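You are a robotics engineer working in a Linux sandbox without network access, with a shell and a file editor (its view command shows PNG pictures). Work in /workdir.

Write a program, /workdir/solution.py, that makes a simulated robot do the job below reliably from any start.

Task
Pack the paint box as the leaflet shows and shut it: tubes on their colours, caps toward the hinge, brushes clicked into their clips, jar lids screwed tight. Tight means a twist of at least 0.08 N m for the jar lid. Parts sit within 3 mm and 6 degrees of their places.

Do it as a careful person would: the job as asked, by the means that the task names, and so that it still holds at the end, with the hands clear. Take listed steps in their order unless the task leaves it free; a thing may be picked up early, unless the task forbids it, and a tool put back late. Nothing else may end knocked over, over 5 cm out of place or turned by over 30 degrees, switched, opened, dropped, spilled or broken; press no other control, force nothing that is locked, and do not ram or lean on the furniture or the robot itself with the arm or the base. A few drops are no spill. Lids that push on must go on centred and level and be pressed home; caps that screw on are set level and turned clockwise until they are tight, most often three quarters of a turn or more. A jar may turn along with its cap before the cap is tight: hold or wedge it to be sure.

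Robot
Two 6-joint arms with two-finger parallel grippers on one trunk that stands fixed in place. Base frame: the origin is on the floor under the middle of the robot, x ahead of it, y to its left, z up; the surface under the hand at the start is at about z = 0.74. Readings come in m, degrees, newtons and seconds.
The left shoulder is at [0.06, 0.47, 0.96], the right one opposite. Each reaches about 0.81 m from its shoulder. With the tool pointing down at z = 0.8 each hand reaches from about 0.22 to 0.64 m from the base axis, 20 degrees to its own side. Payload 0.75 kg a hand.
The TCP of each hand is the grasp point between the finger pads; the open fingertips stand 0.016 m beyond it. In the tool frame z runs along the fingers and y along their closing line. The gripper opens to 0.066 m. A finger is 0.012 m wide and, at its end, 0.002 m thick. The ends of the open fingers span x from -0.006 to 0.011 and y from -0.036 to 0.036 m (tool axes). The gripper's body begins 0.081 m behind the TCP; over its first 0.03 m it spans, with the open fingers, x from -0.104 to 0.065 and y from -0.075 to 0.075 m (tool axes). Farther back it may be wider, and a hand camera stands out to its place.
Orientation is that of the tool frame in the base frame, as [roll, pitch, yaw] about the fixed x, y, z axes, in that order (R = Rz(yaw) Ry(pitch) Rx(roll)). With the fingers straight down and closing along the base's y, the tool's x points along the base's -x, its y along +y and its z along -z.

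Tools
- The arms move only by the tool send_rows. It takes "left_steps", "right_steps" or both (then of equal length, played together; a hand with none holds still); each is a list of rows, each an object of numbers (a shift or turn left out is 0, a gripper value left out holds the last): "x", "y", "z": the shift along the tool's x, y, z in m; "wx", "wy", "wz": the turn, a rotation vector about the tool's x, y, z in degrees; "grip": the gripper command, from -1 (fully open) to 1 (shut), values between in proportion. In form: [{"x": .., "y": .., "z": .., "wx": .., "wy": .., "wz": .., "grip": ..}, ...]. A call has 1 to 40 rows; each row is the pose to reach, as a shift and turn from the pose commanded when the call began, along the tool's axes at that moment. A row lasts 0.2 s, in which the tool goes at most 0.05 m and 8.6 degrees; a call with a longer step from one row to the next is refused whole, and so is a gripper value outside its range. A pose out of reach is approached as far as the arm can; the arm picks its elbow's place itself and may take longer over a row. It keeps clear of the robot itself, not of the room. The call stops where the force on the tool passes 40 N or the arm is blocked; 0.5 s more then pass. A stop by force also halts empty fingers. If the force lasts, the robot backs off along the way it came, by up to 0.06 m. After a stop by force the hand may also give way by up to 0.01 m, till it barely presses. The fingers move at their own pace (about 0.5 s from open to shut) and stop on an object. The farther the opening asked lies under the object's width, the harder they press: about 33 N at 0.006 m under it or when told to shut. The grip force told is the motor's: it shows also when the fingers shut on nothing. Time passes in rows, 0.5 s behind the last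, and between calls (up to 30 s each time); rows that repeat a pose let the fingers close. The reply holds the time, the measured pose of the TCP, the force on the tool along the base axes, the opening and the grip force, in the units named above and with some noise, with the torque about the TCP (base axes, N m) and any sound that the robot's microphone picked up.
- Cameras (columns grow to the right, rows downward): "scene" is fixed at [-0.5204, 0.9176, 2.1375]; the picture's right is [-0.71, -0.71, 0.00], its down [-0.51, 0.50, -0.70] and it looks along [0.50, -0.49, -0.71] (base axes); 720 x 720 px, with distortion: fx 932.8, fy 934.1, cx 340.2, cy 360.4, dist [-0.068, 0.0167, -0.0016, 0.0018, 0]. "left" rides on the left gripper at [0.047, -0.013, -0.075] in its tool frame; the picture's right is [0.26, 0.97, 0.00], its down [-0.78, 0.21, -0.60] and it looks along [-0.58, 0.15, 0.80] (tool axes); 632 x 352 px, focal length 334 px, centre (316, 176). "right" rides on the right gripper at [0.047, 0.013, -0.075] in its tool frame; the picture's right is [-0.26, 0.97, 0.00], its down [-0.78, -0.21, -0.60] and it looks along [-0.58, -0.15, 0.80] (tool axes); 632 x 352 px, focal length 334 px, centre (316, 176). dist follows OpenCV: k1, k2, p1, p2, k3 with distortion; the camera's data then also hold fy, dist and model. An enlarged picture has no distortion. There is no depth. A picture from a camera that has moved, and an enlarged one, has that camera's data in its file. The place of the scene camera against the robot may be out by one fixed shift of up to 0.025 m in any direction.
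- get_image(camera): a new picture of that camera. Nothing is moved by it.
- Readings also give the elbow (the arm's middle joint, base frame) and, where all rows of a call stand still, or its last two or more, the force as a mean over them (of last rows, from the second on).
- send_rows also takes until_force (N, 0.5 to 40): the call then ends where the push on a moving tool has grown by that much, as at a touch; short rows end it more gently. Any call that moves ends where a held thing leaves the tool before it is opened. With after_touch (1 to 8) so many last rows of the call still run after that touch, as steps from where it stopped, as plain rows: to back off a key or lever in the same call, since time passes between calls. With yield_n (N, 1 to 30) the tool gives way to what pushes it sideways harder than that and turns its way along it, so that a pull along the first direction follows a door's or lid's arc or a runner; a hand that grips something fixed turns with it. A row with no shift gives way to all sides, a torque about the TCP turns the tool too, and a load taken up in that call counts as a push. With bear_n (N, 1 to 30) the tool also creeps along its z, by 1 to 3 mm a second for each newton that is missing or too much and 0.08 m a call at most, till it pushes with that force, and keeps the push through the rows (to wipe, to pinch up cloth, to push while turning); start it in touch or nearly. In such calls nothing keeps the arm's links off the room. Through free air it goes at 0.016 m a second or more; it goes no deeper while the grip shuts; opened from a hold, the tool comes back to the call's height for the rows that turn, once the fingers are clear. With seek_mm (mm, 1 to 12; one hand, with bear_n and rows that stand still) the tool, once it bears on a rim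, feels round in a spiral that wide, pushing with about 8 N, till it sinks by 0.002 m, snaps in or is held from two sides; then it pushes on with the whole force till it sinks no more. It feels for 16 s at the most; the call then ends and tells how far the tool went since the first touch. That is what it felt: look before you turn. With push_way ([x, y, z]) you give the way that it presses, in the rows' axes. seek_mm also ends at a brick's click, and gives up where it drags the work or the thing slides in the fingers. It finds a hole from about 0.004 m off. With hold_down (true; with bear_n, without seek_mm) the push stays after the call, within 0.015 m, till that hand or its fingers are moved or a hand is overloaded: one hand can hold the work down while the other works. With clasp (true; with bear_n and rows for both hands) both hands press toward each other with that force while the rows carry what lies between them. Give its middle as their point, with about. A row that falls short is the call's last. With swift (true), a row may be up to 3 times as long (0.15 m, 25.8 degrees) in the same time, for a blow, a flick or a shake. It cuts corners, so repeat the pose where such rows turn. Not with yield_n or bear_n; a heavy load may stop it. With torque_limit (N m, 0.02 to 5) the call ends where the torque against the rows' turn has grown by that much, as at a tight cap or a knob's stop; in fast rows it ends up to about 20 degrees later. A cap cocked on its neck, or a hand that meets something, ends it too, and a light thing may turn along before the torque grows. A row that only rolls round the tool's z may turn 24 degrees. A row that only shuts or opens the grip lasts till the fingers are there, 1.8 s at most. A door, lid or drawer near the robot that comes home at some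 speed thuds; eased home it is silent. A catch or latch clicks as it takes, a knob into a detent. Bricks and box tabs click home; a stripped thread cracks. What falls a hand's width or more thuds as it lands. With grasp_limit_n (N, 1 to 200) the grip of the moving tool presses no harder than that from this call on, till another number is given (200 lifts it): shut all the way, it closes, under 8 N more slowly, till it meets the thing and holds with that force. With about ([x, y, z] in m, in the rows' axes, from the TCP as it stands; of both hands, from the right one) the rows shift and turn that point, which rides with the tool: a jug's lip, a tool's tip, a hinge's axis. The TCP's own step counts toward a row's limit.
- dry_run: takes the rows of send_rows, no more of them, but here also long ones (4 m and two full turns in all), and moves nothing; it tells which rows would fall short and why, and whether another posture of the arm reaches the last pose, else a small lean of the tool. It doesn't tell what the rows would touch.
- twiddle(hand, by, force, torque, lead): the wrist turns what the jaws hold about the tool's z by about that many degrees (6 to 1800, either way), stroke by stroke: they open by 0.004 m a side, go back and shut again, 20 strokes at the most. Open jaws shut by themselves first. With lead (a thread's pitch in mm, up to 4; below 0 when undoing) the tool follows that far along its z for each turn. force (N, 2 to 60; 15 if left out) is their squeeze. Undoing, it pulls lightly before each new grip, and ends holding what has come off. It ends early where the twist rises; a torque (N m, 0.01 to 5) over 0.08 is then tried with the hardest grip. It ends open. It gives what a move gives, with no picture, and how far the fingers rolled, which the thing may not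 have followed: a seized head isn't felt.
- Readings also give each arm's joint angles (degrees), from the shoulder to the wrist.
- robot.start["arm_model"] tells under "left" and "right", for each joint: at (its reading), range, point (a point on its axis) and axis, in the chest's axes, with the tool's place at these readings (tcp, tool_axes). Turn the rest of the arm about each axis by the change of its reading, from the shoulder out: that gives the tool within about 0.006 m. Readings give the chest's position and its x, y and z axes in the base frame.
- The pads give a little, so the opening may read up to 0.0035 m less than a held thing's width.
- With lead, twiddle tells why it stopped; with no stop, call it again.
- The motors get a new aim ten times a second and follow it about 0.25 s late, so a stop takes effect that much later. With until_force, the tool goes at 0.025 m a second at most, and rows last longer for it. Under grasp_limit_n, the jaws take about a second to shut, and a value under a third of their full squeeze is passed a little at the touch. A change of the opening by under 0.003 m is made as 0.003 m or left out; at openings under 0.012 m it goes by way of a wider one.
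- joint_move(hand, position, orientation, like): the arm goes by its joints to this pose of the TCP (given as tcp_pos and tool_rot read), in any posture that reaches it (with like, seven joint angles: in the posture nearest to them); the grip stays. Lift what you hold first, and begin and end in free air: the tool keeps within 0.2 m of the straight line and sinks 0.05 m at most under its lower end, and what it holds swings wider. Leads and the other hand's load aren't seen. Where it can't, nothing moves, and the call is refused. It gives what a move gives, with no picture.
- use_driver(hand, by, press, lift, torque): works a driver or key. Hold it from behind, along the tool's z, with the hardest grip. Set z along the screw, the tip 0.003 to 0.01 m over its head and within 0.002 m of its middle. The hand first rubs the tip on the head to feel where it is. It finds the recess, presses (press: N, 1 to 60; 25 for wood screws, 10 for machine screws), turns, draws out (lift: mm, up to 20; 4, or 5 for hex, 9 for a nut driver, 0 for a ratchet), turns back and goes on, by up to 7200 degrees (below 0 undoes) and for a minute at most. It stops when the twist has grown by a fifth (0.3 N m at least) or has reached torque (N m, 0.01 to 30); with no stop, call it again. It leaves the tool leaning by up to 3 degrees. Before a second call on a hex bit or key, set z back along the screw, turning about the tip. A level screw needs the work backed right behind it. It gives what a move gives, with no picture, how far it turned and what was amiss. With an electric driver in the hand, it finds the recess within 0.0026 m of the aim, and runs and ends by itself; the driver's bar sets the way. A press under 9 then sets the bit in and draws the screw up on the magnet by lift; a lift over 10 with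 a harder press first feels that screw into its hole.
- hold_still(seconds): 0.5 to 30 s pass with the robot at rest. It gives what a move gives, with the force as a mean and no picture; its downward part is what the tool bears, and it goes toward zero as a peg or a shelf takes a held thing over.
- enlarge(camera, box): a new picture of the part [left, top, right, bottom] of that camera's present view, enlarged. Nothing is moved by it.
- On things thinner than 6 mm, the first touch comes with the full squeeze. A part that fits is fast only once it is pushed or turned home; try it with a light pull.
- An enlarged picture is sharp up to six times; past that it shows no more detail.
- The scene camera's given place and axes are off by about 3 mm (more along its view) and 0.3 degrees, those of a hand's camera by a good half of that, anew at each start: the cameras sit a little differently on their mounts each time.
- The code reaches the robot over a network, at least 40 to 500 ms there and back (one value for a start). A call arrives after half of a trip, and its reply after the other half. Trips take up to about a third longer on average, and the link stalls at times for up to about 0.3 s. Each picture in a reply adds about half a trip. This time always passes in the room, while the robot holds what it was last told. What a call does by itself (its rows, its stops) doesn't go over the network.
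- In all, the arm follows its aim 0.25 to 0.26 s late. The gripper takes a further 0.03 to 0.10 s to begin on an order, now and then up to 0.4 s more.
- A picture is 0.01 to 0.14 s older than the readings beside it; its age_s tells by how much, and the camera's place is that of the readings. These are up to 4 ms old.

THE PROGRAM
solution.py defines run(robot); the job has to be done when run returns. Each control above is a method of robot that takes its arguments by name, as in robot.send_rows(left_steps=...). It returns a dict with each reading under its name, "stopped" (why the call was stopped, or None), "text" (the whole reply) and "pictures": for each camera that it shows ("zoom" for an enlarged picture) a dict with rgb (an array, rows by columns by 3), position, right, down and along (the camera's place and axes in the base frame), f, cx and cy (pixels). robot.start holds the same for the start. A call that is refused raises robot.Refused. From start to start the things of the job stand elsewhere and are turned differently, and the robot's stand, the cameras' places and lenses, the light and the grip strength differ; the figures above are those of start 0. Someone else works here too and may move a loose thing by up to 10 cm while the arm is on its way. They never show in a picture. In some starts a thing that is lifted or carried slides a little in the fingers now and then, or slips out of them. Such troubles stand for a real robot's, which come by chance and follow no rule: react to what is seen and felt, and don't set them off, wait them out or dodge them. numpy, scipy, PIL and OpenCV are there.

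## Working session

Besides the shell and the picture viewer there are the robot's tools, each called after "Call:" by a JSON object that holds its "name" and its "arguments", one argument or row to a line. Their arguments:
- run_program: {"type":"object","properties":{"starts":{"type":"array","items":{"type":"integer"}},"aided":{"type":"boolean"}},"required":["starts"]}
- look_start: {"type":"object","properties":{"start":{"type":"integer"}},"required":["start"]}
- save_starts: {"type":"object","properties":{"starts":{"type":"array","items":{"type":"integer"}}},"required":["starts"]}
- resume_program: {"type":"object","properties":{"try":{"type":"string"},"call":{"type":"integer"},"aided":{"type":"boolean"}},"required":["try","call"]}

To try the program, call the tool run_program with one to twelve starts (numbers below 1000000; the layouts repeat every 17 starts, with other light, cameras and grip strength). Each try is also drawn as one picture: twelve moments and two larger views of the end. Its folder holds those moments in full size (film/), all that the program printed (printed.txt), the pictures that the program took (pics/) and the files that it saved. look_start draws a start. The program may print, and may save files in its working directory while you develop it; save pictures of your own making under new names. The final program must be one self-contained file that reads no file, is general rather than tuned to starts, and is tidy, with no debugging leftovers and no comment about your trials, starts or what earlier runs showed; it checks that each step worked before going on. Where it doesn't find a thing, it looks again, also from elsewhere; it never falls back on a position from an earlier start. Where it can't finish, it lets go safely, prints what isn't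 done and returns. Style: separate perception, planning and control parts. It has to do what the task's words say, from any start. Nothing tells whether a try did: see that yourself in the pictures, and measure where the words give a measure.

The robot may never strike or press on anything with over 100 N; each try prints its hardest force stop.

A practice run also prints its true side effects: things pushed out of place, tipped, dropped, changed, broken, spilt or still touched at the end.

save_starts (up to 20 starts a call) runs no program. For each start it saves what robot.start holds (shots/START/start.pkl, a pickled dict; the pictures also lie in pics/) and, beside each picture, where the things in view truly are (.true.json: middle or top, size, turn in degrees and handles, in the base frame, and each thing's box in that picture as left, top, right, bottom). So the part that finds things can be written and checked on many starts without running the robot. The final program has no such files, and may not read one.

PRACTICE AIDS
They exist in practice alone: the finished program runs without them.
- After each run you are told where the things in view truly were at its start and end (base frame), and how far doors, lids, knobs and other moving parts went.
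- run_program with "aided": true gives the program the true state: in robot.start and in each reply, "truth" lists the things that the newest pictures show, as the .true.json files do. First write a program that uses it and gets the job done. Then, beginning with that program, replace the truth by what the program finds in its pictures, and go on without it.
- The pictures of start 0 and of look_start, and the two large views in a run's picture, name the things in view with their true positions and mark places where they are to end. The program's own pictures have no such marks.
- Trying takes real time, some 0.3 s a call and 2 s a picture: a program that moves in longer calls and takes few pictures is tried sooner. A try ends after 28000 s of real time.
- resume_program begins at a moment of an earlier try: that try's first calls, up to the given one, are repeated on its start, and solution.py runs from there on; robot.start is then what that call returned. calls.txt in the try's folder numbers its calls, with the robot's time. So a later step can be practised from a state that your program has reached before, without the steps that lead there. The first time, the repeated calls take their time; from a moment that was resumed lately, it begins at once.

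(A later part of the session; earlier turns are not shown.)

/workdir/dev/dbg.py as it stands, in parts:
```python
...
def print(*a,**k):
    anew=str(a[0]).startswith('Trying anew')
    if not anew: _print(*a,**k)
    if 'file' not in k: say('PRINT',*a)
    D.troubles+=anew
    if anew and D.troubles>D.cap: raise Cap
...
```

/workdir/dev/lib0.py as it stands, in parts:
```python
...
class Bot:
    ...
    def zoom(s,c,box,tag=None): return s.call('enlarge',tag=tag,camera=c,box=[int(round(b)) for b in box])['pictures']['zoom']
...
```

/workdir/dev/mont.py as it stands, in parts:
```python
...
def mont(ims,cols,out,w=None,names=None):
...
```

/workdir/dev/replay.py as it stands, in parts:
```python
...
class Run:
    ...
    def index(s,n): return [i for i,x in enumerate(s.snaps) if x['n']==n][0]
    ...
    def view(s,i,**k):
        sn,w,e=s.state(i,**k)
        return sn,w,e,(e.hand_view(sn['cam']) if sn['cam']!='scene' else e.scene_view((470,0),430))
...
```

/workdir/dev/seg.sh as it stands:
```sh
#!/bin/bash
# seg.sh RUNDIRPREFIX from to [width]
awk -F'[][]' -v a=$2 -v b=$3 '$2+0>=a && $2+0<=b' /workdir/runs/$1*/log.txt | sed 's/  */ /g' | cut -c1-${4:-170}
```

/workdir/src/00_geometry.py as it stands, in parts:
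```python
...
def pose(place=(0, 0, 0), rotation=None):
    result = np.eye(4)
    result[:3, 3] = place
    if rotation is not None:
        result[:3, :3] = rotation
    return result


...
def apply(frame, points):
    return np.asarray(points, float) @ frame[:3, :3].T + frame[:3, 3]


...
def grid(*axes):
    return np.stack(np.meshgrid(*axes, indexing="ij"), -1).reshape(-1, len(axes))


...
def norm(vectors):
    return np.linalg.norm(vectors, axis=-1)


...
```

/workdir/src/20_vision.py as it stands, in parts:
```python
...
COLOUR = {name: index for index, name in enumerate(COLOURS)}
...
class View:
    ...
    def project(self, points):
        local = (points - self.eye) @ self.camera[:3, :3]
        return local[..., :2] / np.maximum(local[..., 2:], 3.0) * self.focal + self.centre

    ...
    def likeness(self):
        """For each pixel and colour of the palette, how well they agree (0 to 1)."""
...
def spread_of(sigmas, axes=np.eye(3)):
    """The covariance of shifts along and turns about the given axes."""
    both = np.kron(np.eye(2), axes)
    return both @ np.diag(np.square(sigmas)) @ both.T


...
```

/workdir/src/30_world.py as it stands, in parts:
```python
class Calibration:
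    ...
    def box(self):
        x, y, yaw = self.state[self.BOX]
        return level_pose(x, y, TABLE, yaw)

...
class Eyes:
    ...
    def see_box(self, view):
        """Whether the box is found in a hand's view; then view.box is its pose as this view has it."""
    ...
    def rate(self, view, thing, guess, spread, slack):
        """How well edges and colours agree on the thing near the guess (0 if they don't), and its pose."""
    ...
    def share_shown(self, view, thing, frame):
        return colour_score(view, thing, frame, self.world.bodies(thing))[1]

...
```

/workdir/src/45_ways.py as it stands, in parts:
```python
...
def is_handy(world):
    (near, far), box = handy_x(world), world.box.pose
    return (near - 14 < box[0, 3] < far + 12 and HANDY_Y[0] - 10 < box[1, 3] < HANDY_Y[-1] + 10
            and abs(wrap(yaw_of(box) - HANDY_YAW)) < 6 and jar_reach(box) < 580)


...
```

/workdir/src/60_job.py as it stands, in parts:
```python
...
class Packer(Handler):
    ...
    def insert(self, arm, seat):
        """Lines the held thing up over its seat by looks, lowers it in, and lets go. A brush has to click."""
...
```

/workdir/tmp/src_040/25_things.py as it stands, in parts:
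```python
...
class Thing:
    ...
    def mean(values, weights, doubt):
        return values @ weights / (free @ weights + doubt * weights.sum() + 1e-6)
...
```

View /workdir/tmp/a.png

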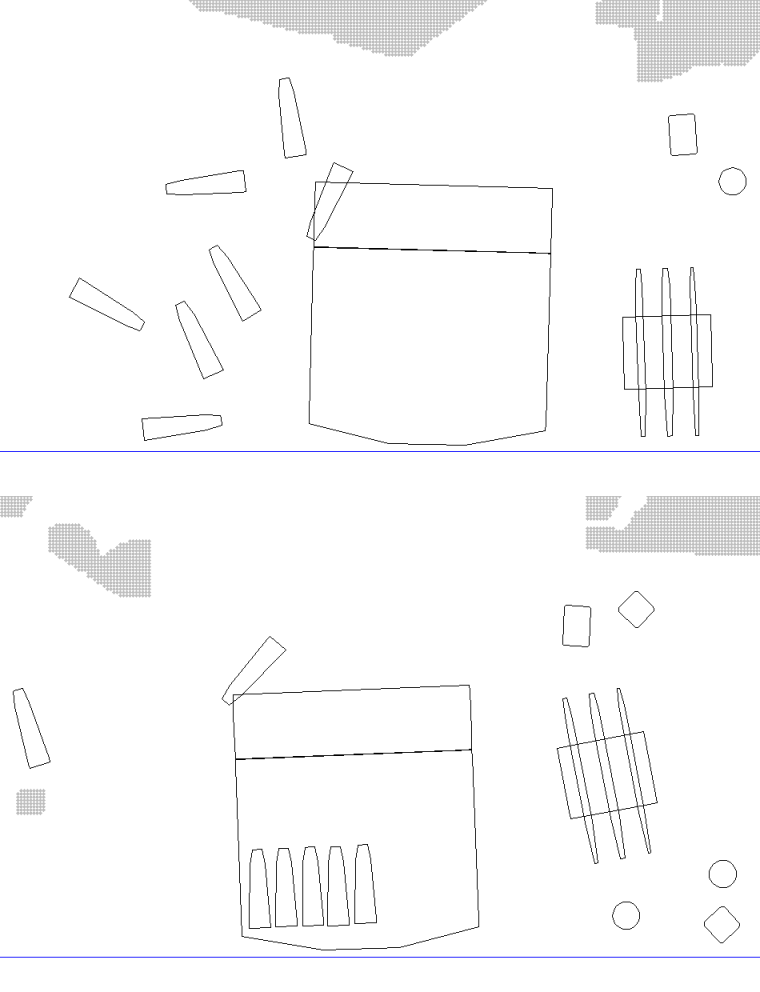

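```bash
cd /workdir && dev/seg.sh 041_start26 36 50 260 | grep -v "boxfit\|settled"; echo; dev/seg.sh 041_start32 84 98 260 | grep -v "boxfit\|settled"; echo;  dev/seg.sh 041_start20 196 345 150 | grep -v "boxfit\|settled\|recover"
```

```text
[36] surveyed edge 280.0 box [532.6 72.9] white tube:12 yellow tube:12 orange tube:12 red tube:6 purple tube:6 blue tube:6 green tube:12 red brush:12 blue brush:12 black brush:12 tin:12 jar:12 jar:12 lid:12 lid:12 True
[36] ===== pack white tube 0 t=136 real=263
[36] aside yellow tube
[37] take yellow tube left [373.5 276.6 749.3] tilt 36 [-48. 24. 139. 103. 28. 43.]
[38] ! send_rows ["left hand out of reach, approached as far as the arm can: row 28 (row 28: the arm would meet the robot's body; short by 0.005 m and 0.0 degrees)"]
[40] ! send_rows ["left hand out of reach, approached as far as the arm can: row 1 (row 1: the arm would meet the robot's body; short by 0.007 m and 1.0 degrees)"]
[41] PRINT Trying anew: the robot's body is in the way.
[41] recover ^^^^^^^^^^^^^^^^^^^ File "solution.py", line 2369, in come_in self.travel(arm, backed(frame_of(self.world, thing) @ grasp.tool, BACK), grasp.opening) ~~~~~~~~~~~^^^^^^^^^^^^^^^^^^^^^^^^^^^^^^^^^^^^^^^^^^^^^^^^^^^^^^^^^^^^^^^^^^^^^^^^^^^^ File "sol
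[44] ===== pack white tube 1 t=154 real=311
[44] aside yellow tube
[45] take yellow tube left [373.5 276.6 749.3] tilt 36 [-48. 24. 139. 103. 28. 43.]
[46] ! send_rows ["left hand out of reach, approached as far as the arm can: row 1 (row 1: the arm would meet the robot's body; short by 0.006 m and 1.0 degrees)"]
[48] ! send_rows ["left hand out of reach, approached as far as the arm can: row 1 (row 1: the arm would meet the robot's body; short by 0.008 m and 1.0 degrees)"]
[49] PRINT Trying anew: the robot's body is in the way.
[49] recover ^^^^^^^^^^^^^^^^^^^ File "solution.py", line 2369, in come_in self.travel(arm, backed(frame_of(self.world, thing) @ grasp.tool, BACK), grasp.opening) ~~~~~~~~~~~^^^^^^^^^^^^^^^^^^^^^^^^^^^^^^^^^^^^^^^^^^^^^^^^^^^^^^^^^^^^^^^^^^^^^^^^^^^^ File "sol

[84] aside white tube
[85] ! dry_run ['left hand would fall short: row 5, 6 (row 5: joint 6 at its end (1 is at the shoulder); short by 0.017 m and 64.0 degrees; no clear posture reaches the last pose from here; it does with the tool turne']
[85] take white tube left [275.1 564.8 749.4] tilt 16 [ 9. 12. 150. 42. 24. 140.]
[87] ok white tube sup 0.88 n 116 col 0.79 sh 0.52 [277.8 560. 749.3] err [ 3.8 -1. 0.3 -0.2] 0 3.673907670070267
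[90] ok white tube sup 0.95 n 146 col 0.79 sh 0.60 [278. 559.6 749.3] err [ 4. -1.4 0.3 -0.2] 0 1.920804089333157
[91] ! send_rows ["left hand out of reach, approached as far as the arm can: row 2 (row 2: the arm would meet the robot's body; short by 0.01 m and 0.0 degrees)"]
[91] PRINT Trying anew: a pose was out of reach.
[91] recover File "solution.py", line 2112, in move return self.follow(path, step=max(step, 25), **options) ~~~~~~~~~~~^^^^^^^^^^^^^^^^^^^^^^^^^^^^^^^^^^^^^ File "solution.py", line 2096, in follow reply = self.send(aims + aims[-1:], opening, **options) File "
[92] grip 39.9 -> 39.8
[96] ===== pack white tube 1 t=239 real=501
[96] aside white tube
[97] ! dry_run ["left hand would fall short: row 6 (row 6: the arm would meet the robot's body; short by 0.023 m and 0.0 degrees; no clear posture reaches the last pose from here; it does with the tool turned by [-13."]
[98] take white tube left [278. 559.6 749.3] tilt 16 [ 8. 13. 148. 40. 25. -39.]

[198] ok orange tube sup 0.93 n 152 col 0.60 sh 0.51 [325.3 110. 757.5] err [ 1.3 -1. 0.5 -0. ] 0 3.2792020712922283
[200] ok orange tube sup 0.85 n 200 col 0.60 sh 1.00 [325.7 109.4 757.5] err [ 1.7 -1.6 0.5 -1.3] 0 1.7304788456132436
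[202] ok orange tube sup 0.84 n 207 col 0.60 sh 1.00 [325.5 109. 757.5] err [ 1.5 -2. 0.5 -1.2] 0 -5.592757565490536
[202] packed orange tube False (array([ 2.4, -1.2, -0. , -0.8]), 0) true [ 2.7 -0.9 -0.5 -1. ] tilt 0
[202] ===== pack orange tube 1 t=587 real=942
[204] ok orange tube sup 0.85 n 198 col 0.56 sh 0.99 [325.5 109. 757.5] err [ 1.5 -2. 0.5 -1. ] 0 -1.8405564265092529
[204] take orange tube left [325.5 109. 757.5] tilt 8 [-56. 39. 88. 6. 58. 127.]
[206] ok orange tube sup 0.95 n 188 col 0.66 sh 0.82 [325.7 110. 757.5] err [ 1.7 -1. 0.5 -0.1] 0 7.142765010706736
[208] ok orange tube sup 0.94 n 294 col 0.59 sh 0.90 [325.6 109.4 757.4] err [ 1.6 -1.6 0.4 -0.4] 0 19.044636581563203
[210] grip 0.0 -> 24.3
[210] PRINT Trying anew: the orange tube is not in the hand.
[211] grip 32.3 -> 32.7
[215] ===== pack orange tube 2 t=618 real=982
[217] seek_in_box orange tube False 
[220] seek_in_box orange tube False 
[222] seek_in_box orange tube False 
[246] surveyed edge 236.0 box [371.1 50. ] white tube:4 yellow tube:3 orange tube:inf red tube:12 purple tube:12 blue tube:3 green tube:12 red brush:1
[249] seek_in_box orange tube False 
[251] seek_in_box orange tube True [-0.1 -2.4 -0.6 -1.1]
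[253] take orange tube left [324.1 110.2 757.5] tilt 8 [-55. 40. 88. 6. 59. -51.]
[255] ok orange tube sup 0.82 n 143 col 0.56 sh 0.48 [323.6 111.2 757.5] err [-0.4 -0.8 0.5 -1.8] 0 -3.161328286034072
[257] ok orange tube sup 0.87 n 203 col 0.65 sh 0.56 [324.4 110.1 757.5] err [ 0.4 -1.9 0.5 -1.5] 0 -0.30769138717773764
[259] grip 0.0 -> 24.3
[259] PRINT Trying anew: the orange tube is not in the hand.
[260] grip 32.3 -> 32.3
[264] ===== pack orange tube 3 t=825 real=1183
[266] seek_in_box orange tube False 
[269] seek_in_box orange tube False 
[272] seek_in_box orange tube False 
[293] surveyed edge 236.0 box [371.3 51.6] white tube:4 yellow tube:3 orange tube:inf red tube:12 purple tube:12 blue tube:3 green tube:12 red brush:1
[295] seek_in_box orange tube True [ 0.3 -1.7 3.2 -1.3]
[298] take orange tube left [324. 110.6 757.5] tilt 8 [-55. 40. 88. 6. 58. -50.]
[300] ok orange tube sup 0.84 n 152 col 0.57 sh 0.50 [324.6 111. 757.5] err [ 0.6 -2. 0.5 -1.2] 0 -3.2161941421699702
[302] ok orange tube sup 0.89 n 206 col 0.65 sh 0.56 [324.5 111. 757.4] err [ 0.5 -2. 0.4 -1.5] 0 -0.877497775950026
[304] grip 0.0 -> 24.3
[304] PRINT Trying anew: the orange tube is not in the hand.
[305] grip 32.3 -> 32.7
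[309] ===== pack red tube 0 t=994 real=1349
[310] ! dry_run ['right hand would fall short: row 4, 5, 6 (row 4: joint 6 at its end (1 is at the shoulder); short by 0.072 m and 193.0 degrees; anot
[310] take red tube right [ 300.1 -138. 749.3] tilt 14 [ 61. 30. 111. -23. 37. -54.]
[314] ok red tube sup 1.00 n 211 col 0.79 sh 0.85 [ 298.1 -136.9 749.3] err [-0.9 -1.9 0.3 -0.1] 0 -5.143242947630101
[317] ok red tube sup 0.98 n 320 col 0.76 sh 0.90 [ 298.1 -136.7 749.3] err [-0.9 -1.7 0.3 -0. ] 0 0.657712252961535
[319] grip 0.0 -> 20.9
[323] held 0.86 354 [-0.1 0. -0. -0. 0. -0.1] est [ 1.4 0.3 42.1 0. ] true [ 1.4 -0.2 42.5 1. ] tilt 0
[327] held 0.84 389 [-0. 0. 0. -0. 0. 0.1] est [ 1.4 -1.3 19.3 -0. ] true [ 1.5 -1.2 19.5 1. ] tilt 1
[331] height [1.1 0.9 0.2]
[332] lowered True [0.4 0.6 1.8]
[333] grip 26.9 -> 27.0
[334] released [ 0.3 0.7 -0.5 0. ] tilt 0
[337] ok red tube sup 0.96 n 172 col 0.67 sh 0.83 [324. 82.1 757.5] err [ 0. -1.9 0.5 -0.5] 0 -0.04339917182555759
[337] packed red tube True (array([ 0. , 0.9, -0. , -0.5]), 0) true [ 0.3 0.7 -0.5 0. ] tilt 0
[337] ===== pack purple tube 0 t=1053 real=1414
[337] take purple tube left [410.6 370.3 749.3] tilt 0 [-16. 25. 118. 0. 36. -28.]
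[340] ok purple tube sup 0.98 n 213 col 0.81 sh 0.83 [413.8 366.3 749.3] err [ 3.8 -2.7 0.3 -0.5] 0 -0.32615038998957235
[342] ok purple tube sup 0.89 n 321 col 0.77 sh 0.88 [413.5 366.6 749.4] err [ 3.5 -2.4 0.4 -0.7] 0 -1.092172352093592
[344] grip 0.0 -> 20.5
```

```bash
cd /workdir && dev/seg.sh 041_start22 236 345 170 | grep -v "boxfit\|settled"; echo; dev/seg.sh 041_start22 858 893 200 | grep -v "settled"; echo;  dev/seg.sh 041_start33 650 682 200 | grep -v "settled"
```

```text
[238] held 0.94 205 [-0.7 0.4 0.1 -0. 0. 0.1] est [ 1.1 1.8 43.7 0.1] true [ 1.7 1.8 45.5 0. ] tilt 1
[242] held 0.94 217 [-0.1 -0. 0.1 0. -0. -0.2] est [-1.3 -0.2 20.6 0.3] true [-0.4 -0.2 22.5 0. ] tilt 1
[245] height [-0.1 -0.2 0.7]
[245] lowered True [-0.1 -0.2 2.4]
[246] grip 26.7 -> 25.2
[247] released [ 0.6 -1.2 -0.5 -1. ] tilt 0
[250] ok purple tube sup 0.88 n 168 col 0.77 sh 0.50 [305.7 37.7 757.5] err [ 0.7 -2.3 0.5 0.4] 0 1.5700840383808452
[250] packed purple tube True (array([ 1.2, -0.4, -0. , -0.1]), 0) true [ 0.6 -1.2 -0.5 -1. ] tilt 0
[250] ===== pack blue tube 0 t=493 real=896
[250] take blue tube left [574.6 246.7 749.3] tilt 8 [-20. 59. 50. -8. 71. 3.]
[250] PRINT Trying anew: the arm has no free way.
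[250] recover rld, thing) @ grasp.tool, BACK), grasp.opening) ~~~~~~~~~~~^^^^^^^^^^^^^^^^^^^^^^^^^^^^^^^^^^^^^^^^^^^^^^^^^^^^^^^^^^^^^^^^^^^^^^^^^^^^ File "solution.py", 
[253] ===== pack blue tube 1 t=502 real=913
[253] take blue tube left [574.6 246.7 749.3] tilt 8 [-20. 59. 50. -8. 71. 3.]
[253] PRINT Trying anew: the arm has no free way.
[253] recover rld, thing) @ grasp.tool, BACK), grasp.opening) ~~~~~~~~~~~^^^^^^^^^^^^^^^^^^^^^^^^^^^^^^^^^^^^^^^^^^^^^^^^^^^^^^^^^^^^^^^^^^^^^^^^^^^^ File "solution.py", 
[256] ===== pack blue tube 2 t=509 real=927
[256] take blue tube left [574.6 246.7 749.3] tilt 20 [-17. 50. 70. -22. 50. 14.]
[258] ok blue tube sup 0.96 n 151 col 0.58 sh 0.48 [574.2 245.5 749.3] err [ 1.2 -3.5 0.3 0.1] 0 1.749701158033086
[262] ok blue tube sup 0.98 n 196 col 0.60 sh 0.57 [574.4 245.3 749.3] err [ 1.4 -3.7 0.3 0.1] 0 0.9124899742923777
[264] grip 0.0 -> 20.7
[268] held 1.00 223 [-0.3 0.3 -0.4 0. -0.2 0. ] est [-0.1 0.4 43.1 0. ] true [-0.4 -1.3 44.5 0. ] tilt 1
[272] held 0.99 199 [-0. 0. -0. 0. -0.1 0.1] est [ 1.4 0.4 22.6 -0.2] true [ 1.6 -1.4 23.5 0. ] tilt 0
[276] height [1.2 0.6 0.7]
[277] lowered True [-0.6 -0.3 4.9]
[278] grip 26.7 -> 26.6
[279] released [ 3.6 -1.4 0.5 -3. ] tilt 20
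[282] ok blue tube sup 0.88 n 109 col 0.77 sh 0.54 [305.8 1.5 757.5] err [-0.2 -2.5 -0.5 -0.2] 30 23.0889556854394
[284] ok blue tube sup 0.82 n 221 col 0.75 sh 1.00 [306.6 1.8 757.6] err [ 0.6 -2.2 -0.4 0.2] 30 22.06865386927604
[287] ok blue tube sup 0.88 n 217 col 0.83 sh 1.00 [306.2 2.2 757.8] err [ 0.2 -1.8 -0.2 -0.2] 30 19.475980483402527
[287] packed blue tube False (array([ 4.3, -1.4, 0. , -2.9]), 30) true [ 3.6 -1.4 0.5 -3. ] tilt 20
[287] ===== pack blue tube 3 t=564 real=996
[289] ok blue tube sup 0.88 n 185 col 0.83 sh 1.00 [305.9 2.6 758. ] err [-0.1 -1.4 -0. -0.5] 30 22.01312165031551
[289] take blue tube right [305.9 2.6 758. ] tilt 8 [ 58. 39. 91. 21. 32. -137.]
[292] ok blue tube sup 0.86 n 204 col 0.76 sh 0.84 [305.7 2.1 757.4] err [-0.3 -1.9 -0.6 -0.2] 30 28.508494302779695
[295] ok blue tube sup 0.78 n 304 col 0.72 sh 0.90 [306.1 2.3 757.6] err [ 0.1 -1.7 -0.4 0.1] 30 28.541111886232496
[297] grip 0.0 -> 26.6
[297] PRINT Trying anew: the blue tube is not in the hand.
[297] recover Traceback (most recent call last): File "solution.py", line 2865, in g r=f(s,*a,**k) File "solution.py", line 2570, in pack self.take(way) ~~~~~~~~~^^^^^ Fi
[299] grip 34.6 -> 34.4
[302] ===== pack green tube 0 t=602 real=1038
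[302] take green tube left [373.4 391.6 749.3] tilt 0 [-13. 22. 125. 0. 33. -51.]
[305] ok green tube sup 0.93 n 160 col 0.68 sh 0.48 [374. 388.5 749.3] err [ 1. -1.5 0.3 0.3] 0 5.792246530025504
[307] ok green tube sup 0.95 n 227 col 0.74 sh 0.57 [374. 388.7 749.2] err [ 1. -1.3 0.2 0.4] 0 3.1508694198005167
[311] grip 0.0 -> 20.7
[315] held 0.95 237 [-0. 0.3 0. 0. -0.1 -0.1] est [ 1.2 -0.8 45.7 -0.1] true [ 0.6 -2.5 46.5 0. ] tilt 0
[318] held 0.87 228 [-0. -0. 0.1 -0. -0.1 -0.1] est [-0.1 0. 21.4 0.3] true [-0.4 -1.5 22.5 0. ] tilt 0
[322] height [-1.8 0.7 -0.6]
[323] lowered True [-0.2 0.4 -0.6]
[324] grip 26.7 -> 25.2
[325] released [-0.4 -1.5 -0.5 -1. ] tilt 0
[328] ok green tube sup 0.82 n 163 col 0.75 sh 0.49 [307.5 -26.7 757.5] err [ 0.5 -2.7 0.5 -0. ] 0 -2.7619923382745086
[328] packed green tube True (array([ 0. , -1. , -0. , -0.8]), 0) true [-0.4 -1.5 -0.5 -1. ] tilt 0
[328] ===== pack blue tube 0 t=642 real=1086
[330] seek_in_box blue tube True [ 0.5 -2.7 -0.7 0.4]
[332] take blue tube left [306.6 3. 757.5] tilt 8 [-59. 45. 77. -5. 51. -55.]
[334] ok blue tube sup 0.93 n 134 col 0.76 sh 0.53 [306.6 2.5 757.5] err [ 0.6 -2.5 -0.5 0.1] 30 28.093873130528273
[334] PRINT Trying anew: the blue tube lies otherwise than planned.
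[334] recover .py", line 2570, in pack self.take(way) ~~~~~~~~~^^^^^ File "solution.py", line 2865, in g r=f(s,*a,**k) File "solution.py", line 2384, in take self.come_in
[337] ===== pack blue tube 1 t=670 real=1118
[337] righting blue tube
[342] poised left (np.float64(42.540968276426746), np.float64(-79.9375003188053), 15.5) tilt 8 [ -62. 47. 71. -6. 66. -150.]

[859] boxfit left 0.93 703 [-0.7 0.4 -0.4 0. 0. -0.1] err [ 0.2 -1.4 -0.4 0.5]
[861] boxfit left 0.94 498 [-0.4 0.9 -0.2 0.1 0. -0. ] err [ 0.8 -1.7 -0.2 0.5]
[861] inspected 
[861] ===== shut 0 t=1543 real=2200
[863] cover 0.0
[864] boxfit None 0.60 311 [ 5.8 -1.9 -0.7 0.1 -0.4 -0.3] err [-1.8 -7.9 -0.7 0.2]
[864] boxfit None 0.24 292 [-5. 0.8 0. 0. 0. -5.1] err [148.4 16.3 0. 23.5]
[865] boxfit None 0.39 250 [ 1.3 3.6 -0. -0. 0.1 1.9] err [ 161.2 23.6 -0. -161.1]
[866] boxfit None 0.61 310 [ 5.8 -1.9 -0.7 0.1 -0.4 -0.3] err [-1.8 -7.9 -0.7 0.2]
[866] boxfit None 0.26 300 [-5.3 0.5 -0. 0. 0. -5.1] err [148. 16.5 -0. 23.4]
[867] boxfit None 0.40 252 [1.6 1.8 0. 0.1 0.1 2. ] err [ 162.9 24.3 0. -161. ]
[869] boxfit left 0.13 61 [10.4 2.7 -0. -0. -0. 3.3] err [-61.5 -11.3 -0. 17.2]
[872] boxfit left 0.30 71 [-3.4 4.3 0. -0. 0. 4.7] err [-25.5 6.4 0. 18.6]
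[875] boxfit right 0.11 302 [ 2.2 -20.3 -0. 0. -0. -9.4] err [-139.3 -19.5 -0. -0.9]
[875] PRINT Trying anew: no hand finds the box.
[875] recover Traceback (most recent call last): File "solution.py", line 2865, in g r=f(s,*a,**k) File "solution.py", line 2733, in shut self.find_box() ~~~~~~~~~~~~~^^ File "solution.py", line 2248,
[878] boxfit None 0.73 211 [ 9.3 -2. -1. 0.1 -0.9 -0.3] err [ -1.8 -11.4 -1. 0.2]
[878] box moved [354.9 38.8]
[878] ===== shut 1 t=1594 real=2256
[880] cover 0.0
[881] boxfit None 0.61 305 [-3.5 0.1 -0.7 0.1 -0.4 0. ] err [-1.8 -7.9 -0.7 0.2]
[885] poised left (0, -88, 61) tilt 8 [-61. 37. 80. -6. 67. -59.]
[890] pressed [-12. -92.6 37.1]
[893] cover 0.0
[893] shut True
[893] PRINT The paint box is packed and shut.
[893] PRINT calls 893 pics 238 real 2287 cpu 220 sim 1628.1

[652] boxfit left 0.96 494 [ 0.2 -0.8 -0.5 -0.2 -0.1 -0.1] err [-2.3 0.1 -0.5 -0.6]
[652] ok orange tube sup 0.89 n 224 col 0.57 sh 1.00 [317.3 99.6 757.5] err [-1.7 0.6 0.5 -0.9] 0 1.1113178905367833
[652] inspected 
[652] ===== shut 0 t=1318 real=1895
[654] cover 0.0
[655] boxfit None 0.69 292 [ 8.3 -2.2 -1.3 0.1 -1.2 0. ] err [-3.8 -8.1 -1.3 -0.5]
[655] boxfit None 0.18 189 [-11. 3.1 0.1 0. 0. -0.5] err [163.5 -0.3 0.1 -45. ]
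[656] boxfit None 0.46 254 [-2.9 2.4 0.2 -0.3 -0.1 -6.5] err [153.9 10.8 0.2 179.5]
[657] boxfit None 0.69 293 [ 8.3 -2.2 -1.3 0.1 -1.2 0. ] err [-3.8 -8.1 -1.3 -0.5]
[657] boxfit None 0.22 186 [ 3.6 -3.3 0. 0. -0. -0.9] err [131.7 -6.1 0. -41.4]
[658] boxfit None 0.25 237 [ -6.8 -12.9 -0. -0. -0. 2.6] err [ 169.5 8.6 -0. -171.4]
[660] boxfit left 0.00 0 [0. 0. 0. 0. 0. 0.] err [-6.5 7.6 0. 7.5]
[663] boxfit left 0.00 0 [0. 0. 0. 0. 0. 0.] err [2.4 4.4 0. 2.2]
[666] boxfit right 0.00 0 [0. 0. 0. 0. 0. 0.] err [-1.9 -3.7 0. -5.8]
[666] PRINT Trying anew: no hand finds the box.
[666] recover Traceback (most recent call last): File "solution.py", line 2865, in g r=f(s,*a,**k) File "solution.py", line 2733, in shut self.find_box() ~~~~~~~~~~~~~^^ File "solution.py", line 2248,
[669] boxfit None 0.81 195 [10.1 -2.3 -0.2 0.1 -0.2 0.2] err [-3.9 -9.9 -0.2 -0.3]
[669] box moved [364.8 30.1]
[669] ===== shut 1 t=1368 real=1953
[671] cover 0.0
[672] boxfit None 0.74 293 [ 1.3 -0.2 0.5 0.1 0.9 0.1] err [ -4.1 -11.2 0.5 -0.3]
[674] poised left (0, -88, 61) tilt 8 [-59. 39. 76. -12. 71. -56.]
[679] pressed [-10.4 -93.1 39.2]
[682] cover 0.0
[682] shut True
[682] PRINT The paint box is packed and shut.
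[682] PRINT calls 682 pics 193 real 1984 cpu 223 sim 1400.4
```

```bash
cd /workdir && ls runs/041_start22/film runs/041_start22/pics | head -30; cat dev/mont.py; grep -h "cover\|pressed\|ease" runs/041_*/log.txt | grep -v recover | awk '{printf "%s ", $0; if ($0 ~ /cover 0.0/ && c++%2) print ""}' | cut -c1-250 | head -5; for r in runs/041_*; do echo $r $(grep -c "  ease" $r/log.txt) $(grep "pressed" $r/log.txt | tail -1); done
```

```text
runs/041_start22/film:
00_0s.png
01_57s.png
02_123s.png
03_198s.png
04_294s.png
05_410s.png
06_508s.png
07_707s.png
08_981s.png
09_1211s.png
10_1416s.png
11_1628s.png

runs/041_start22/pics:
000_left.json
000_left.png
000_right.json
000_right.png
000_scene.json
000_scene.png
008_zoom.json
008_zoom.png
009_left.json
009_left.png
012_left.json
012_left.png
015_left.json
015_left.png
017_left.json
import sys,cv2,numpy as np
def mont(ims,cols,out,w=None,names=None):
    ims=[cv2.imread(i) if isinstance(i,str) else i for i in ims]
    if w: ims=[cv2.resize(i,(w,int(i.shape[0]*w/i.shape[1])),interpolation=cv2.INTER_AREA) for i in ims]
    H=max(i.shape[0] for i in ims);W=max(i.shape[1] for i in ims)
    rows=-(-len(ims)//cols); m=np.zeros((rows*H,cols*W,3),np.uint8)
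    for k,i in enumerate(ims):
        y,x=k//cols*H,k%cols*W; m[y:y+i.shape[0],x:x+i.shape[1]]=i
        if names: cv2.putText(m,names[k],(x+3,y+14),0,0.45,(0,255,255),1)
    cv2.imwrite(out,m)
if __name__=='__main__':
    cols=int(sys.argv[1]); w=int(sys.argv[2])
    mont(sys.argv[3:],cols,'/workdir/tmp/a.png',w,[a.split('/')[-1][:-4] for a in sys.argv[3:]])
[110]   released [ 0.6  1.4 -0.5  0. ] tilt 0 [134]   released [-0.4  1.3 -0.5  0. ] tilt 0 [158]   released [-0.5 -0.8 -0.5  0. ] tilt 0 [185]   released [ 0.5 -1.  -0.5 -1. ] tilt 0 [210]   released [-1.4 -1.1 -0.5 -1. ] tilt 0 [236]   released [ 1
[63]   released [-290.7   18.6   -8.5   31. ] tilt 0 [137]   released [-2.3 -1.6 -0.5  1. ] tilt 0 [162]   released [-1.3  1.   0.5  2. ] tilt 0 [189]   released [ 1.7  1.7 -0.5 -1. ] tilt 0 [224]   released [-1.3 -2.4 -0.5  0. ] tilt 0 [250]   relea
[730]   pressed [  0.5 -87.6  61.1] [733]   cover 0.0 [66]   released [ 161.5 -433.9   -8.5 -127. ] tilt 0 [82]   released [   4.2 -535.6   -8.5  -97. ] tilt 0 [142]   released [-0.7  2.2 -0.5  0. ] tilt 0 [170]   released [ 0.5  0.6 -0.5  0. ] tilt 
[870]   pressed [ -0.5 -88.8  60.8] [873]   cover 0.0 [50]   released [ 23.4 406.9  -8.5  -1. ] tilt 0 [70]   released [-86.2 548.3  -8.5  -1. ] tilt 0 [146]   released [1.5 0.4 0.5 0. ] tilt 1 [173]   released [ 1.6  1.2 -0.5  0. ] tilt 0 [199]   re
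[880]   cover 0.0 [890]   pressed [-12.  -92.6  37.1] [893]   cover 0.0 
runs/041_start17 1 [673] pressed [ 0.3 -88. 61.4]
runs/041_start18 0
runs/041_start19 1 [730] pressed [ 0.5 -87.6 61.1]
runs/041_start20 1 [870] pressed [ -0.5 -88.8 60.8]
runs/041_start22 0 [890] pressed [-12. -92.6 37.1]
runs/041_start23 1 [816] pressed [ -0.3 -87.6 63. ]
runs/041_start25 1 [940] pressed [ -0.1 -88.3 62.7]
runs/041_start26 1 [895] pressed [ -0.3 -87.1 61.4]
runs/041_start29 1 [698] pressed [ -1.1 -88.7 61.6]
runs/041_start31 0
runs/041_start32 1 [739] pressed [ -0.1 -87.6 62.2]
runs/041_start33 0 [679] pressed [-10.4 -93.1 39.2]
```

```bash
cd /workdir && dev/seg.sh 041_start22 606 660 150 | grep -v "boxfit" | head -60; echo; dev/seg.sh 041_start25 620 645 150 | grep -v "boxfit"
```

```text
[606] ok jar sup 0.97 n 191 col 0.80 sh 1.00 [ 352.5 -379.5 757.9] err [-0.5 -2.5 -0.1 0.4]
[608] settled [ 0.1 0.5 -0.6] 0.1
[609] grip 0.0 -> 33.3
[613] held 0.42 174 None est [ 1.5 0.8 46.9 -0.1] true [ 2.1 2.2 39. 0. ] tilt 1
[616] settled [-0. -0.6 0.1] 0.1
[617] held 0.77 169 [ 1.7 0. 5.6 -0.3 3.2 0.3] est [-1.8 0.1 16.1 -0.2] true [ 1.1 1.2 13. 1. ] tilt 2
[620] settled [0.5 0.3 1.3] 0.2
[620] tip_in
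[622] settled [-0. -0.2 0. ] 0.2
[623] settled [ 0.5 -0.1 0.9] 0.3
[625] height [-1. 1.8 2.9]
[626] height [-0. 3.4 4. ]
[626] PRINT Trying anew: the jar has turned in the fingers.
[626] recover self.insert(self.arms[way.side], way.goal) ~~~~~~~~~~~^^^^^^^^^^^^^^^^^^^^^^^^^^^^^^^ File "solution.py", line 2588, in insert if lower(
[632] held 0.94 177 [-2. -0.3 2.9 0.1 -2.8 -0.3] est [310.4 51.9 32.7 17.3] true [310.1 55.8 35. 18. ] tilt 5
[635] grip 39.3 -> 39.2
[638] ok jar sup 1.00 n 112 col 0.84 sh 0.97 [ 352.5 -379.9 758. ] err [-1.5 -1.9 -0. 0.1]
[638] ===== pack jar 1 t=1141 real=1662
[639] take jar right [ 352.5 -379.9 758. ] tilt 0 [ 17. 18. 130. -0. 32. -1.]
[641] ok jar sup 1.00 n 108 col 0.84 sh 0.96 [ 352.5 -379.5 758. ] err [-1.5 -1.5 -0. -0.3]
[644] settled [-0.2 0.5 -0.6] 0.2
[645] ok jar sup 0.99 n 193 col 0.82 sh 1.00 [ 352.7 -380.1 757.9] err [-1.3 -2.1 -0.1 0.4]
[648] settled [-1.4 -0.4 -0.9] 0.4
[649] grip 0.0 -> 33.3
[653] held 0.91 181 [-0.5 -0.3 1. -0.1 0.1 -0.2] est [-0.3 -1.9 41.8 0. ] true [ 0. -0.8 42. 0. ] tilt 1
[656] settled [-0.2 -0.7 -0.9] 0.3
[657] held 0.91 179 [-0.2 -0.1 0.4 -0. -0. 0.3] est [ 1.2 -0.7 20.1 -0.1] true [ 1.1 1.2 20. 0. ] tilt 1
[658] settled [ 0.1 -0.5 0.3] 0.1
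[658] tip_in
[659] settled [ 0.5 -0.6 0.3] 0.1
[660] settled [-0.8 -0.8 0.1] 0.2

[622] settled [ 0. -0.3 -0.3] 0.3
[623] ok jar sup 0.97 n 193 col 0.80 sh 1.00 [ 565.8 -388.7 757.9] err [ 9.8 10.3 -0.1 1.5]
[625] settled [ 0.4 -0.8 0.7] 0.2
[626] grip 0.0 -> 33.2
[630] held 0.92 179 [-0.4 -0.3 0.1 0.1 0. -0.1] est [-0.7 0.3 43.4 0.1] true [-1. 0.3 44. 0. ] tilt 0
[631] settled [-0.4 0.5 0.2] 0.3
[632] held 0.94 178 [-0.1 -0. 0.1 0.1 -0. 0.2] est [-0.3 -0.2 21.8 -0.2] true [-1. 0.3 22. 0. ] tilt 0
[633] settled [-0.2 0.3 0. ] 0.2
[633] tip_in
[636] settled [-1. -0.9 -0.3] 0.2
[637] settled [ 0.1 -0.3 -0.3] 0.1
[639] height [-2. 1. 1.]
[640] height [0.1 1.5 8. ]
[640] PRINT Trying anew: the jar has turned in the fingers.
[640] recover self.insert(self.arms[way.side], way.goal) ~~~~~~~~~~~^^^^^^^^^^^^^^^^^^^^^^^^^^^^^^^ File "solution.py", line 2588, in insert if lower(
```

```bash
cd /workdir && cat dev/replay.py dev/pics.py | head -60; python3 - <<'EOF'
import sys,glob
sys.path.insert(0,'dev')
from mont import mont
fs=[sorted(glob.glob(f'runs/041_start{s}/pics/*zoom.png'))[-1] for s in (17,19,20,22,23,25,26,29,32,33)]
mont(fs,5,'tmp/a.png',300,[f.split('/')[1][4:] for f in fs])
EOF
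```

```text
exec(open('/workdir/dev/base.py').read())
use('10','20','25','30','40','45','50','60')
class FakeLink(Link):
    def __init__(s): pass
    def picture(s,c): return s.pic
    def enlarged(s,c,b): return s.pic
class Run:
    def __init__(s,name):
        s.dir=glob.glob(f'/workdir/runs/{name}')[0]; s.snaps=pickle.load(open(s.dir+'/snaps.pkl','rb'))
        files=sorted(f for f in glob.glob(s.dir+'/pics/*.png') if not os.path.basename(f).startswith('000'))
        files.sort(key=lambda f:int(os.path.basename(f).split('_')[0]))
        pos=[json.load(open(f[:-4]+'.json'))['position'] for f in files]; k=0
        for sn in s.snaps:
            j=k
            while j<len(files) and norm(np.array(pos[j])-sn['pos'])>2e-4: j+=1
            sn['file']=files[j] if j<len(files) else None
            if j<len(files): k=j+1
    def index(s,n): return [i for i,x in enumerate(s.snaps) if x['n']==n][0]
    def state(s,i,final_cal=False,blank=False):
        sn=s.snaps[i]; link=FakeLink(); link.readings=sn['readings']; link.pic=raw(sn['file']); w=World()
        link.start={'pictures':{'scene':raw((glob.glob(s.dir+'/pics/000_scene.png')+['/workdir/start0/pics/000_scene.png'])[0])}}
        c=w.calibration; c.state,c.spread,c.mount=copy.deepcopy((s.snaps[-1] if final_cal else sn)['cal'])
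        for t,(p,d,ib,pk,seat,*_) in zip([w.box,w.rest]+w.parts,sn['things']):
            if not blank or t is w.box: t.pose,t.doubt,t.in_box,t.packed=p,d,ib,pk
        if final_cal: w.put_box(c.box)
        w.cover=sn['cover']; w.edge=sn.get('edge',215); w.mark_clear(np.unpackbits(sn['clear'])[:w.clear.size].reshape(w.clear.shape)>0)
        e=Eyes(link,w); e.scene_shift=np.zeros(3) if sn.get('shift') is None else sn['shift']; return sn,w,e
    def view(s,i,**k):
        sn,w,e=s.state(i,**k)
        return sn,w,e,(e.hand_view(sn['cam']) if sn['cam']!='scene' else e.scene_view((470,0),430))
def tname(t): return {'tube':t.colour+' paint tube','brush':t.colour+' paint brush','jar':'wax jar','tin':'tack tin','lid':'jar lid','box':'paint box','rest':'-'}[t.kind]
def tru(truth,t,frame=None):
    ts=[tpose(x) for x in truth if x['name']==tname(t)]
    if not ts: return None
    return ts[0] if frame is None else min(ts,key=lambda T:norm(T[:3,3]-frame[:3,3]))
def terr(truth,t,frame):
    T=None if frame is None else tru(truth,t,frame)
    return None if T is None else np.r_[frame[:3,3]-T[:3,3],wrap(yaw_of(frame)-yaw_of(T),t.period)]
def crop(v,im,k,T,r):
    u=(v.project(T[:3,3])+.5)*k; r=int(r*v.focal/norm(T[:3,3]-v.eye)*k); x,y=int(u[0]),int(u[1])
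    im=cv2.copyMakeBorder(im,2000,2000,2000,2000,0); return im[2000+y-r:2000+y+r,2000+x-r:2000+x+r]
# pics.py RUN n1 n2 ... : the pictures of those calls -> tmp/a.png, with the truth of things matching WORD
exec(open('/workdir/dev/replay.py').read())
R=Run(sys.argv[1]+'*'); ims=[]; word=os.environ.get('W')
for n in sys.argv[2:]:
    sn=min(R.snaps,key=lambda s:abs(s['n']-int(n))); im=cv2.imread(sn['file']); s=min(500/im.shape[1],280/im.shape[0]) if sn['cam']!='scene' else 280/im.shape[0]
    im=cv2.resize(im,None,fx=s,fy=s,interpolation=cv2.INTER_AREA); im=np.pad(im,((0,282-im.shape[0]),(0,502-im.shape[1]),(0,0))); cv2.putText(im,f"{sn['n']} {sn['cam']}",(5,18),0,.6,(0,255,255),2); ims.append(im)
    if word: print(sn['n'],[(t['name'][:9],[round(c*1e3) for c in t['centre']],t['yaw'],t.get('tilt')) for t in sn['truth'] if any(x in t['name'] for x in word.split(',')) and 'yaw' in t])
c=min(3,len(ims)); ims+=[ims[0]*0]*(-len(ims)%c); cv2.imwrite('/workdir/tmp/a.png',np.vstack([np.hstack(ims[k:k+c]) for k in range(0,len(ims),c)]))
```

View /workdir/tmp/a.png

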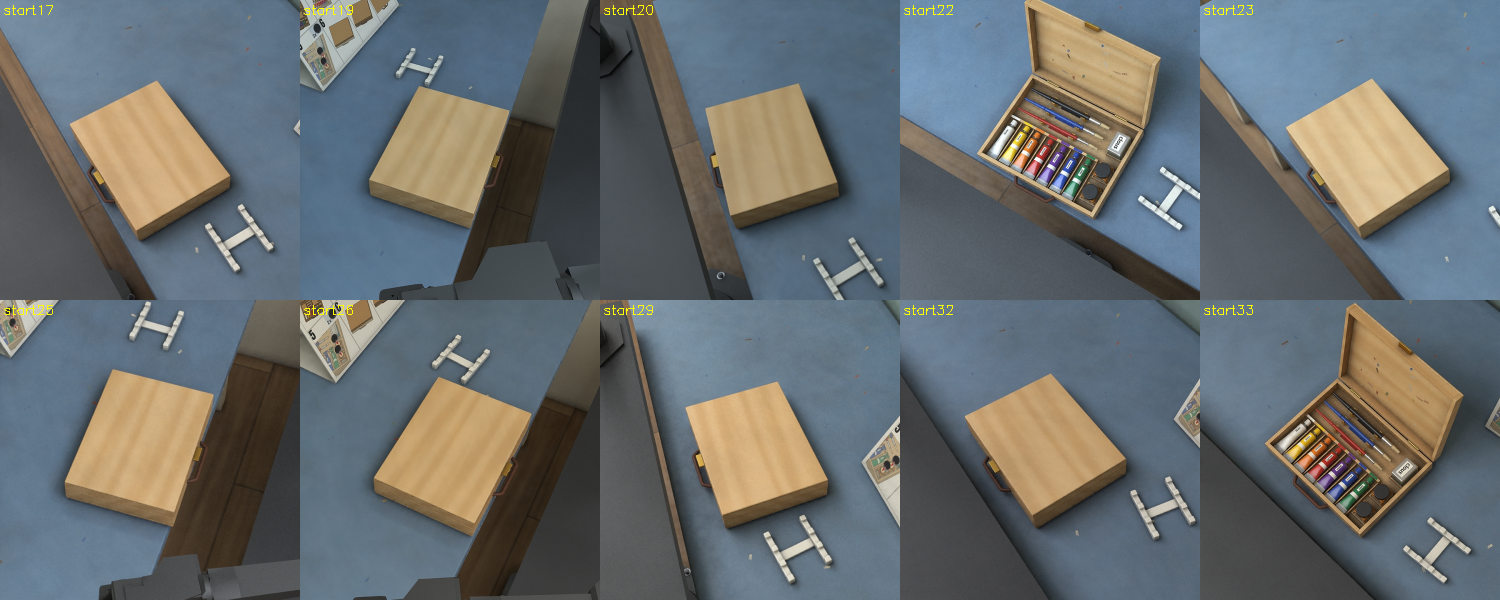

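```bash
cd /workdir && cat > dev/t34.py <<'EOF'
exec(open('/workdir/dev/replay.py').read())
import re
for d in sorted(glob.glob('/workdir/runs/039_*')+glob.glob('/workdir/runs/04[01]_*')):
    ns=[(int(m[1]),m[2]) for m in re.finditer(r'\[(\d+)\]   cover (\S+)',open(d+'/log.txt').read())]
    if not ns: continue
    R=Run(os.path.basename(d)); out=[]
    for n,c in ns:
        sn,w,e,v=R.view(R.index(n))
        pts=apply(w.box.pose,grid(np.arange(-120,121,6),np.arange(-90,91,6),(60,)))
        idx=v.index(v.project(pts)); free=v.free[idx]>0
        out.append('%s: shown %.2f wood %.2f'%(c,free.mean(),(v.likeness()[COLOUR['wood']][idx][free]>0.5).mean()))
    print(os.path.basename(d),out)
EOF
python3 dev/t34.py
```

```text
039_start10 ['105.0: shown 0.88 wood 0.41', '0.0: shown 0.55 wood 1.00']
039_start13 ['105.0: shown 0.97 wood 0.38', '0.0: shown 1.00 wood 1.00']
039_start4 ['105.0: shown 0.95 wood 0.58', '0.0: shown 1.00 wood 1.00']
039_start7 ['105.0: shown 0.05 wood 0.73', '0.0: shown 1.00 wood 1.00']
039_start8 ['105.0: shown 1.00 wood 0.44', '0.0: shown 0.96 wood 1.00']
040_start10 ['105.0: shown 1.00 wood 0.65', '0.0: shown 1.00 wood 1.00', '0.0: shown 1.00 wood 1.00']
040_start14 ['105.0: shown 0.71 wood 0.72', '0.0: shown 0.70 wood 1.00', '0.0: shown 0.70 wood 1.00']
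040_start15 ['105.0: shown 1.00 wood 0.63', '0.0: shown 1.00 wood 1.00', '0.0: shown 1.00 wood 1.00']
040_start16 ['105.0: shown 1.00 wood 0.60', '0.0: shown 1.00 wood 1.00', '0.0: shown 1.00 wood 1.00']
040_start2 ['105.0: shown 1.00 wood 0.60', '0.0: shown 1.00 wood 1.00', '0.0: shown 1.00 wood 1.00']
040_start6 ['105.0: shown 1.00 wood 0.61', '0.0: shown 1.00 wood 1.00', '0.0: shown 1.00 wood 1.00']
040_start8 ['105.0: shown 1.00 wood 0.64', '0.0: shown 1.00 wood 1.00', '0.0: shown 1.00 wood 1.00']
041_start17 ['105.0: shown 1.00 wood 0.45', '0.0: shown 1.00 wood 1.00', '0.0: shown 1.00 wood 1.00']
041_start19 ['0.0: shown 1.00 wood 0.45', '105.0: shown 1.00 wood 0.47', '105.0: shown 1.00 wood 0.47', '0.0: shown 1.00 wood 1.00', '0.0: shown 1.00 wood 1.00']
041_start20 ['105.0: shown 1.00 wood 0.45', '0.0: shown 1.00 wood 1.00', '0.0: shown 1.00 wood 1.00']
041_start22 ['0.0: shown 1.00 wood 0.49', '0.0: shown 1.00 wood 0.49', '0.0: shown 1.00 wood 0.49']
041_start23 ['105.0: shown 1.00 wood 0.44', '0.0: shown 1.00 wood 1.00', '0.0: shown 1.00 wood 1.00']
041_start25 ['105.0: shown 1.00 wood 0.47', '0.0: shown 1.00 wood 1.00', '0.0: shown 1.00 wood 1.00']
041_start26 ['105.0: shown 1.00 wood 0.46', '0.0: shown 1.00 wood 1.00', '0.0: shown 1.00 wood 1.00']
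041_start29 ['105.0: shown 1.00 wood 0.44', '0.0: shown 1.00 wood 1.00', '0.0: shown 1.00 wood 1.00']
041_start32 ['105.0: shown 1.00 wood 0.44', '0.0: shown 1.00 wood 1.00', '0.0: shown 1.00 wood 1.00']
041_start33 ['0.0: shown 1.00 wood 0.47', '0.0: shown 1.00 wood 0.46', '0.0: shown 1.00 wood 0.46']
```

```bash
cd /workdir && cat > dev/t35.py <<'EOF'
# ratings at the seat: for parts that are there and for empty seats
exec(open('/workdir/dev/replay.py').read())
from multiprocessing import Pool
def job(name):
    R=Run(name); out=[]
    for i,sn in enumerate(R.snaps):
        if sn['cam']=='scene' or i%5 or not sn['file'] or sn['things'][0][0] is None: continue
        sn,w,e,v=R.view(i)
        if not 170<norm(v.eye-w.box.pose[:3,3])<420 or not is_handy(w) or any(h[0] is not None for h in sn['held'].values()) or not e.see_box(v): continue
        for t in w.parts:
            if t.kind=='lid' and not w.jars[w.lids.index(t)].packed: continue
            there=t.packed
            if not there and t.in_box is not None: continue
            keep=(t.pose,t.in_box); t.pose=None
            seat=w.box.pose@t.seat
            if e.share_shown(v,t,seat)>0.6:
                r,f=e.rate(v,t,seat,spread_of((8,8,1.5 if t.kind=='lid' else .1,.2,.2,8 if t.period>1 else .1)),(4,4,5*(t.period>1)))
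                out.append((str(t),there,r))
            t.pose,t.in_box=keep
    return out
with Pool(4) as p: res=sum(p.map(job,[os.path.basename(d) for d in sorted(glob.glob('/workdir/runs/041_*'))]),[])
for k in sorted({r[0] for r in res}):
    a=np.array([r[2] for r in res if r[0]==k and r[1]]); b=np.array([r[2] for r in res if r[0]==k and not r[1]])
    print(k,'there',len(a),np.percentile(a,[2,10,50]) if len(a) else '','empty',len(b),np.sort(b)[-4:])
EOF
nproc; time python3 dev/t35.py
```

```text
2
black brush there 5 [1.53 1.54 1.65] empty 14 [0. 0. 0. 0.]
blue brush there 11 [1.57 1.57 1.65] empty 10 [-0.  0.  0. -0.]
blue tube there 18 [1.56 1.59 1.69] empty 16 [0.   0.   0.   1.57]
green tube there 11 [1.46 1.46 1.57] empty 14 [0. 0. 0. 0.]
jar there 34 [0. 0. 0.] empty 36 [0.   0.   0.   0.83]
lid there 44 [0.   1.38 1.76] empty 7 [0. 0. 0. 0.]
orange tube there 22 [1.23 1.27 1.33] empty 10 [0.   1.25 1.29 1.5 ]
purple tube there 33 [1.55 1.59 1.7 ] empty 12 [0. 0. 0. 0.]
red brush there 12 [1.52 1.53 1.61] empty 9 [0. 0. 0. 0.]
red tube there 29 [1.31 1.4  1.51] empty 10 [0. 0. 0. 0.]
tin there 5 [1.52 1.52 1.6 ] empty 23 [0. 0. 0. 0.]
white tube there 16 [1.4  1.48 1.66] empty 3 [1.03 1.14 1.26]
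yellow tube there 17 [1.23 1.31 1.45] empty 5 [0. 0. 0. 0.]
real	1m27.575s
user	2m45.480s
sys	0m3.845s
```

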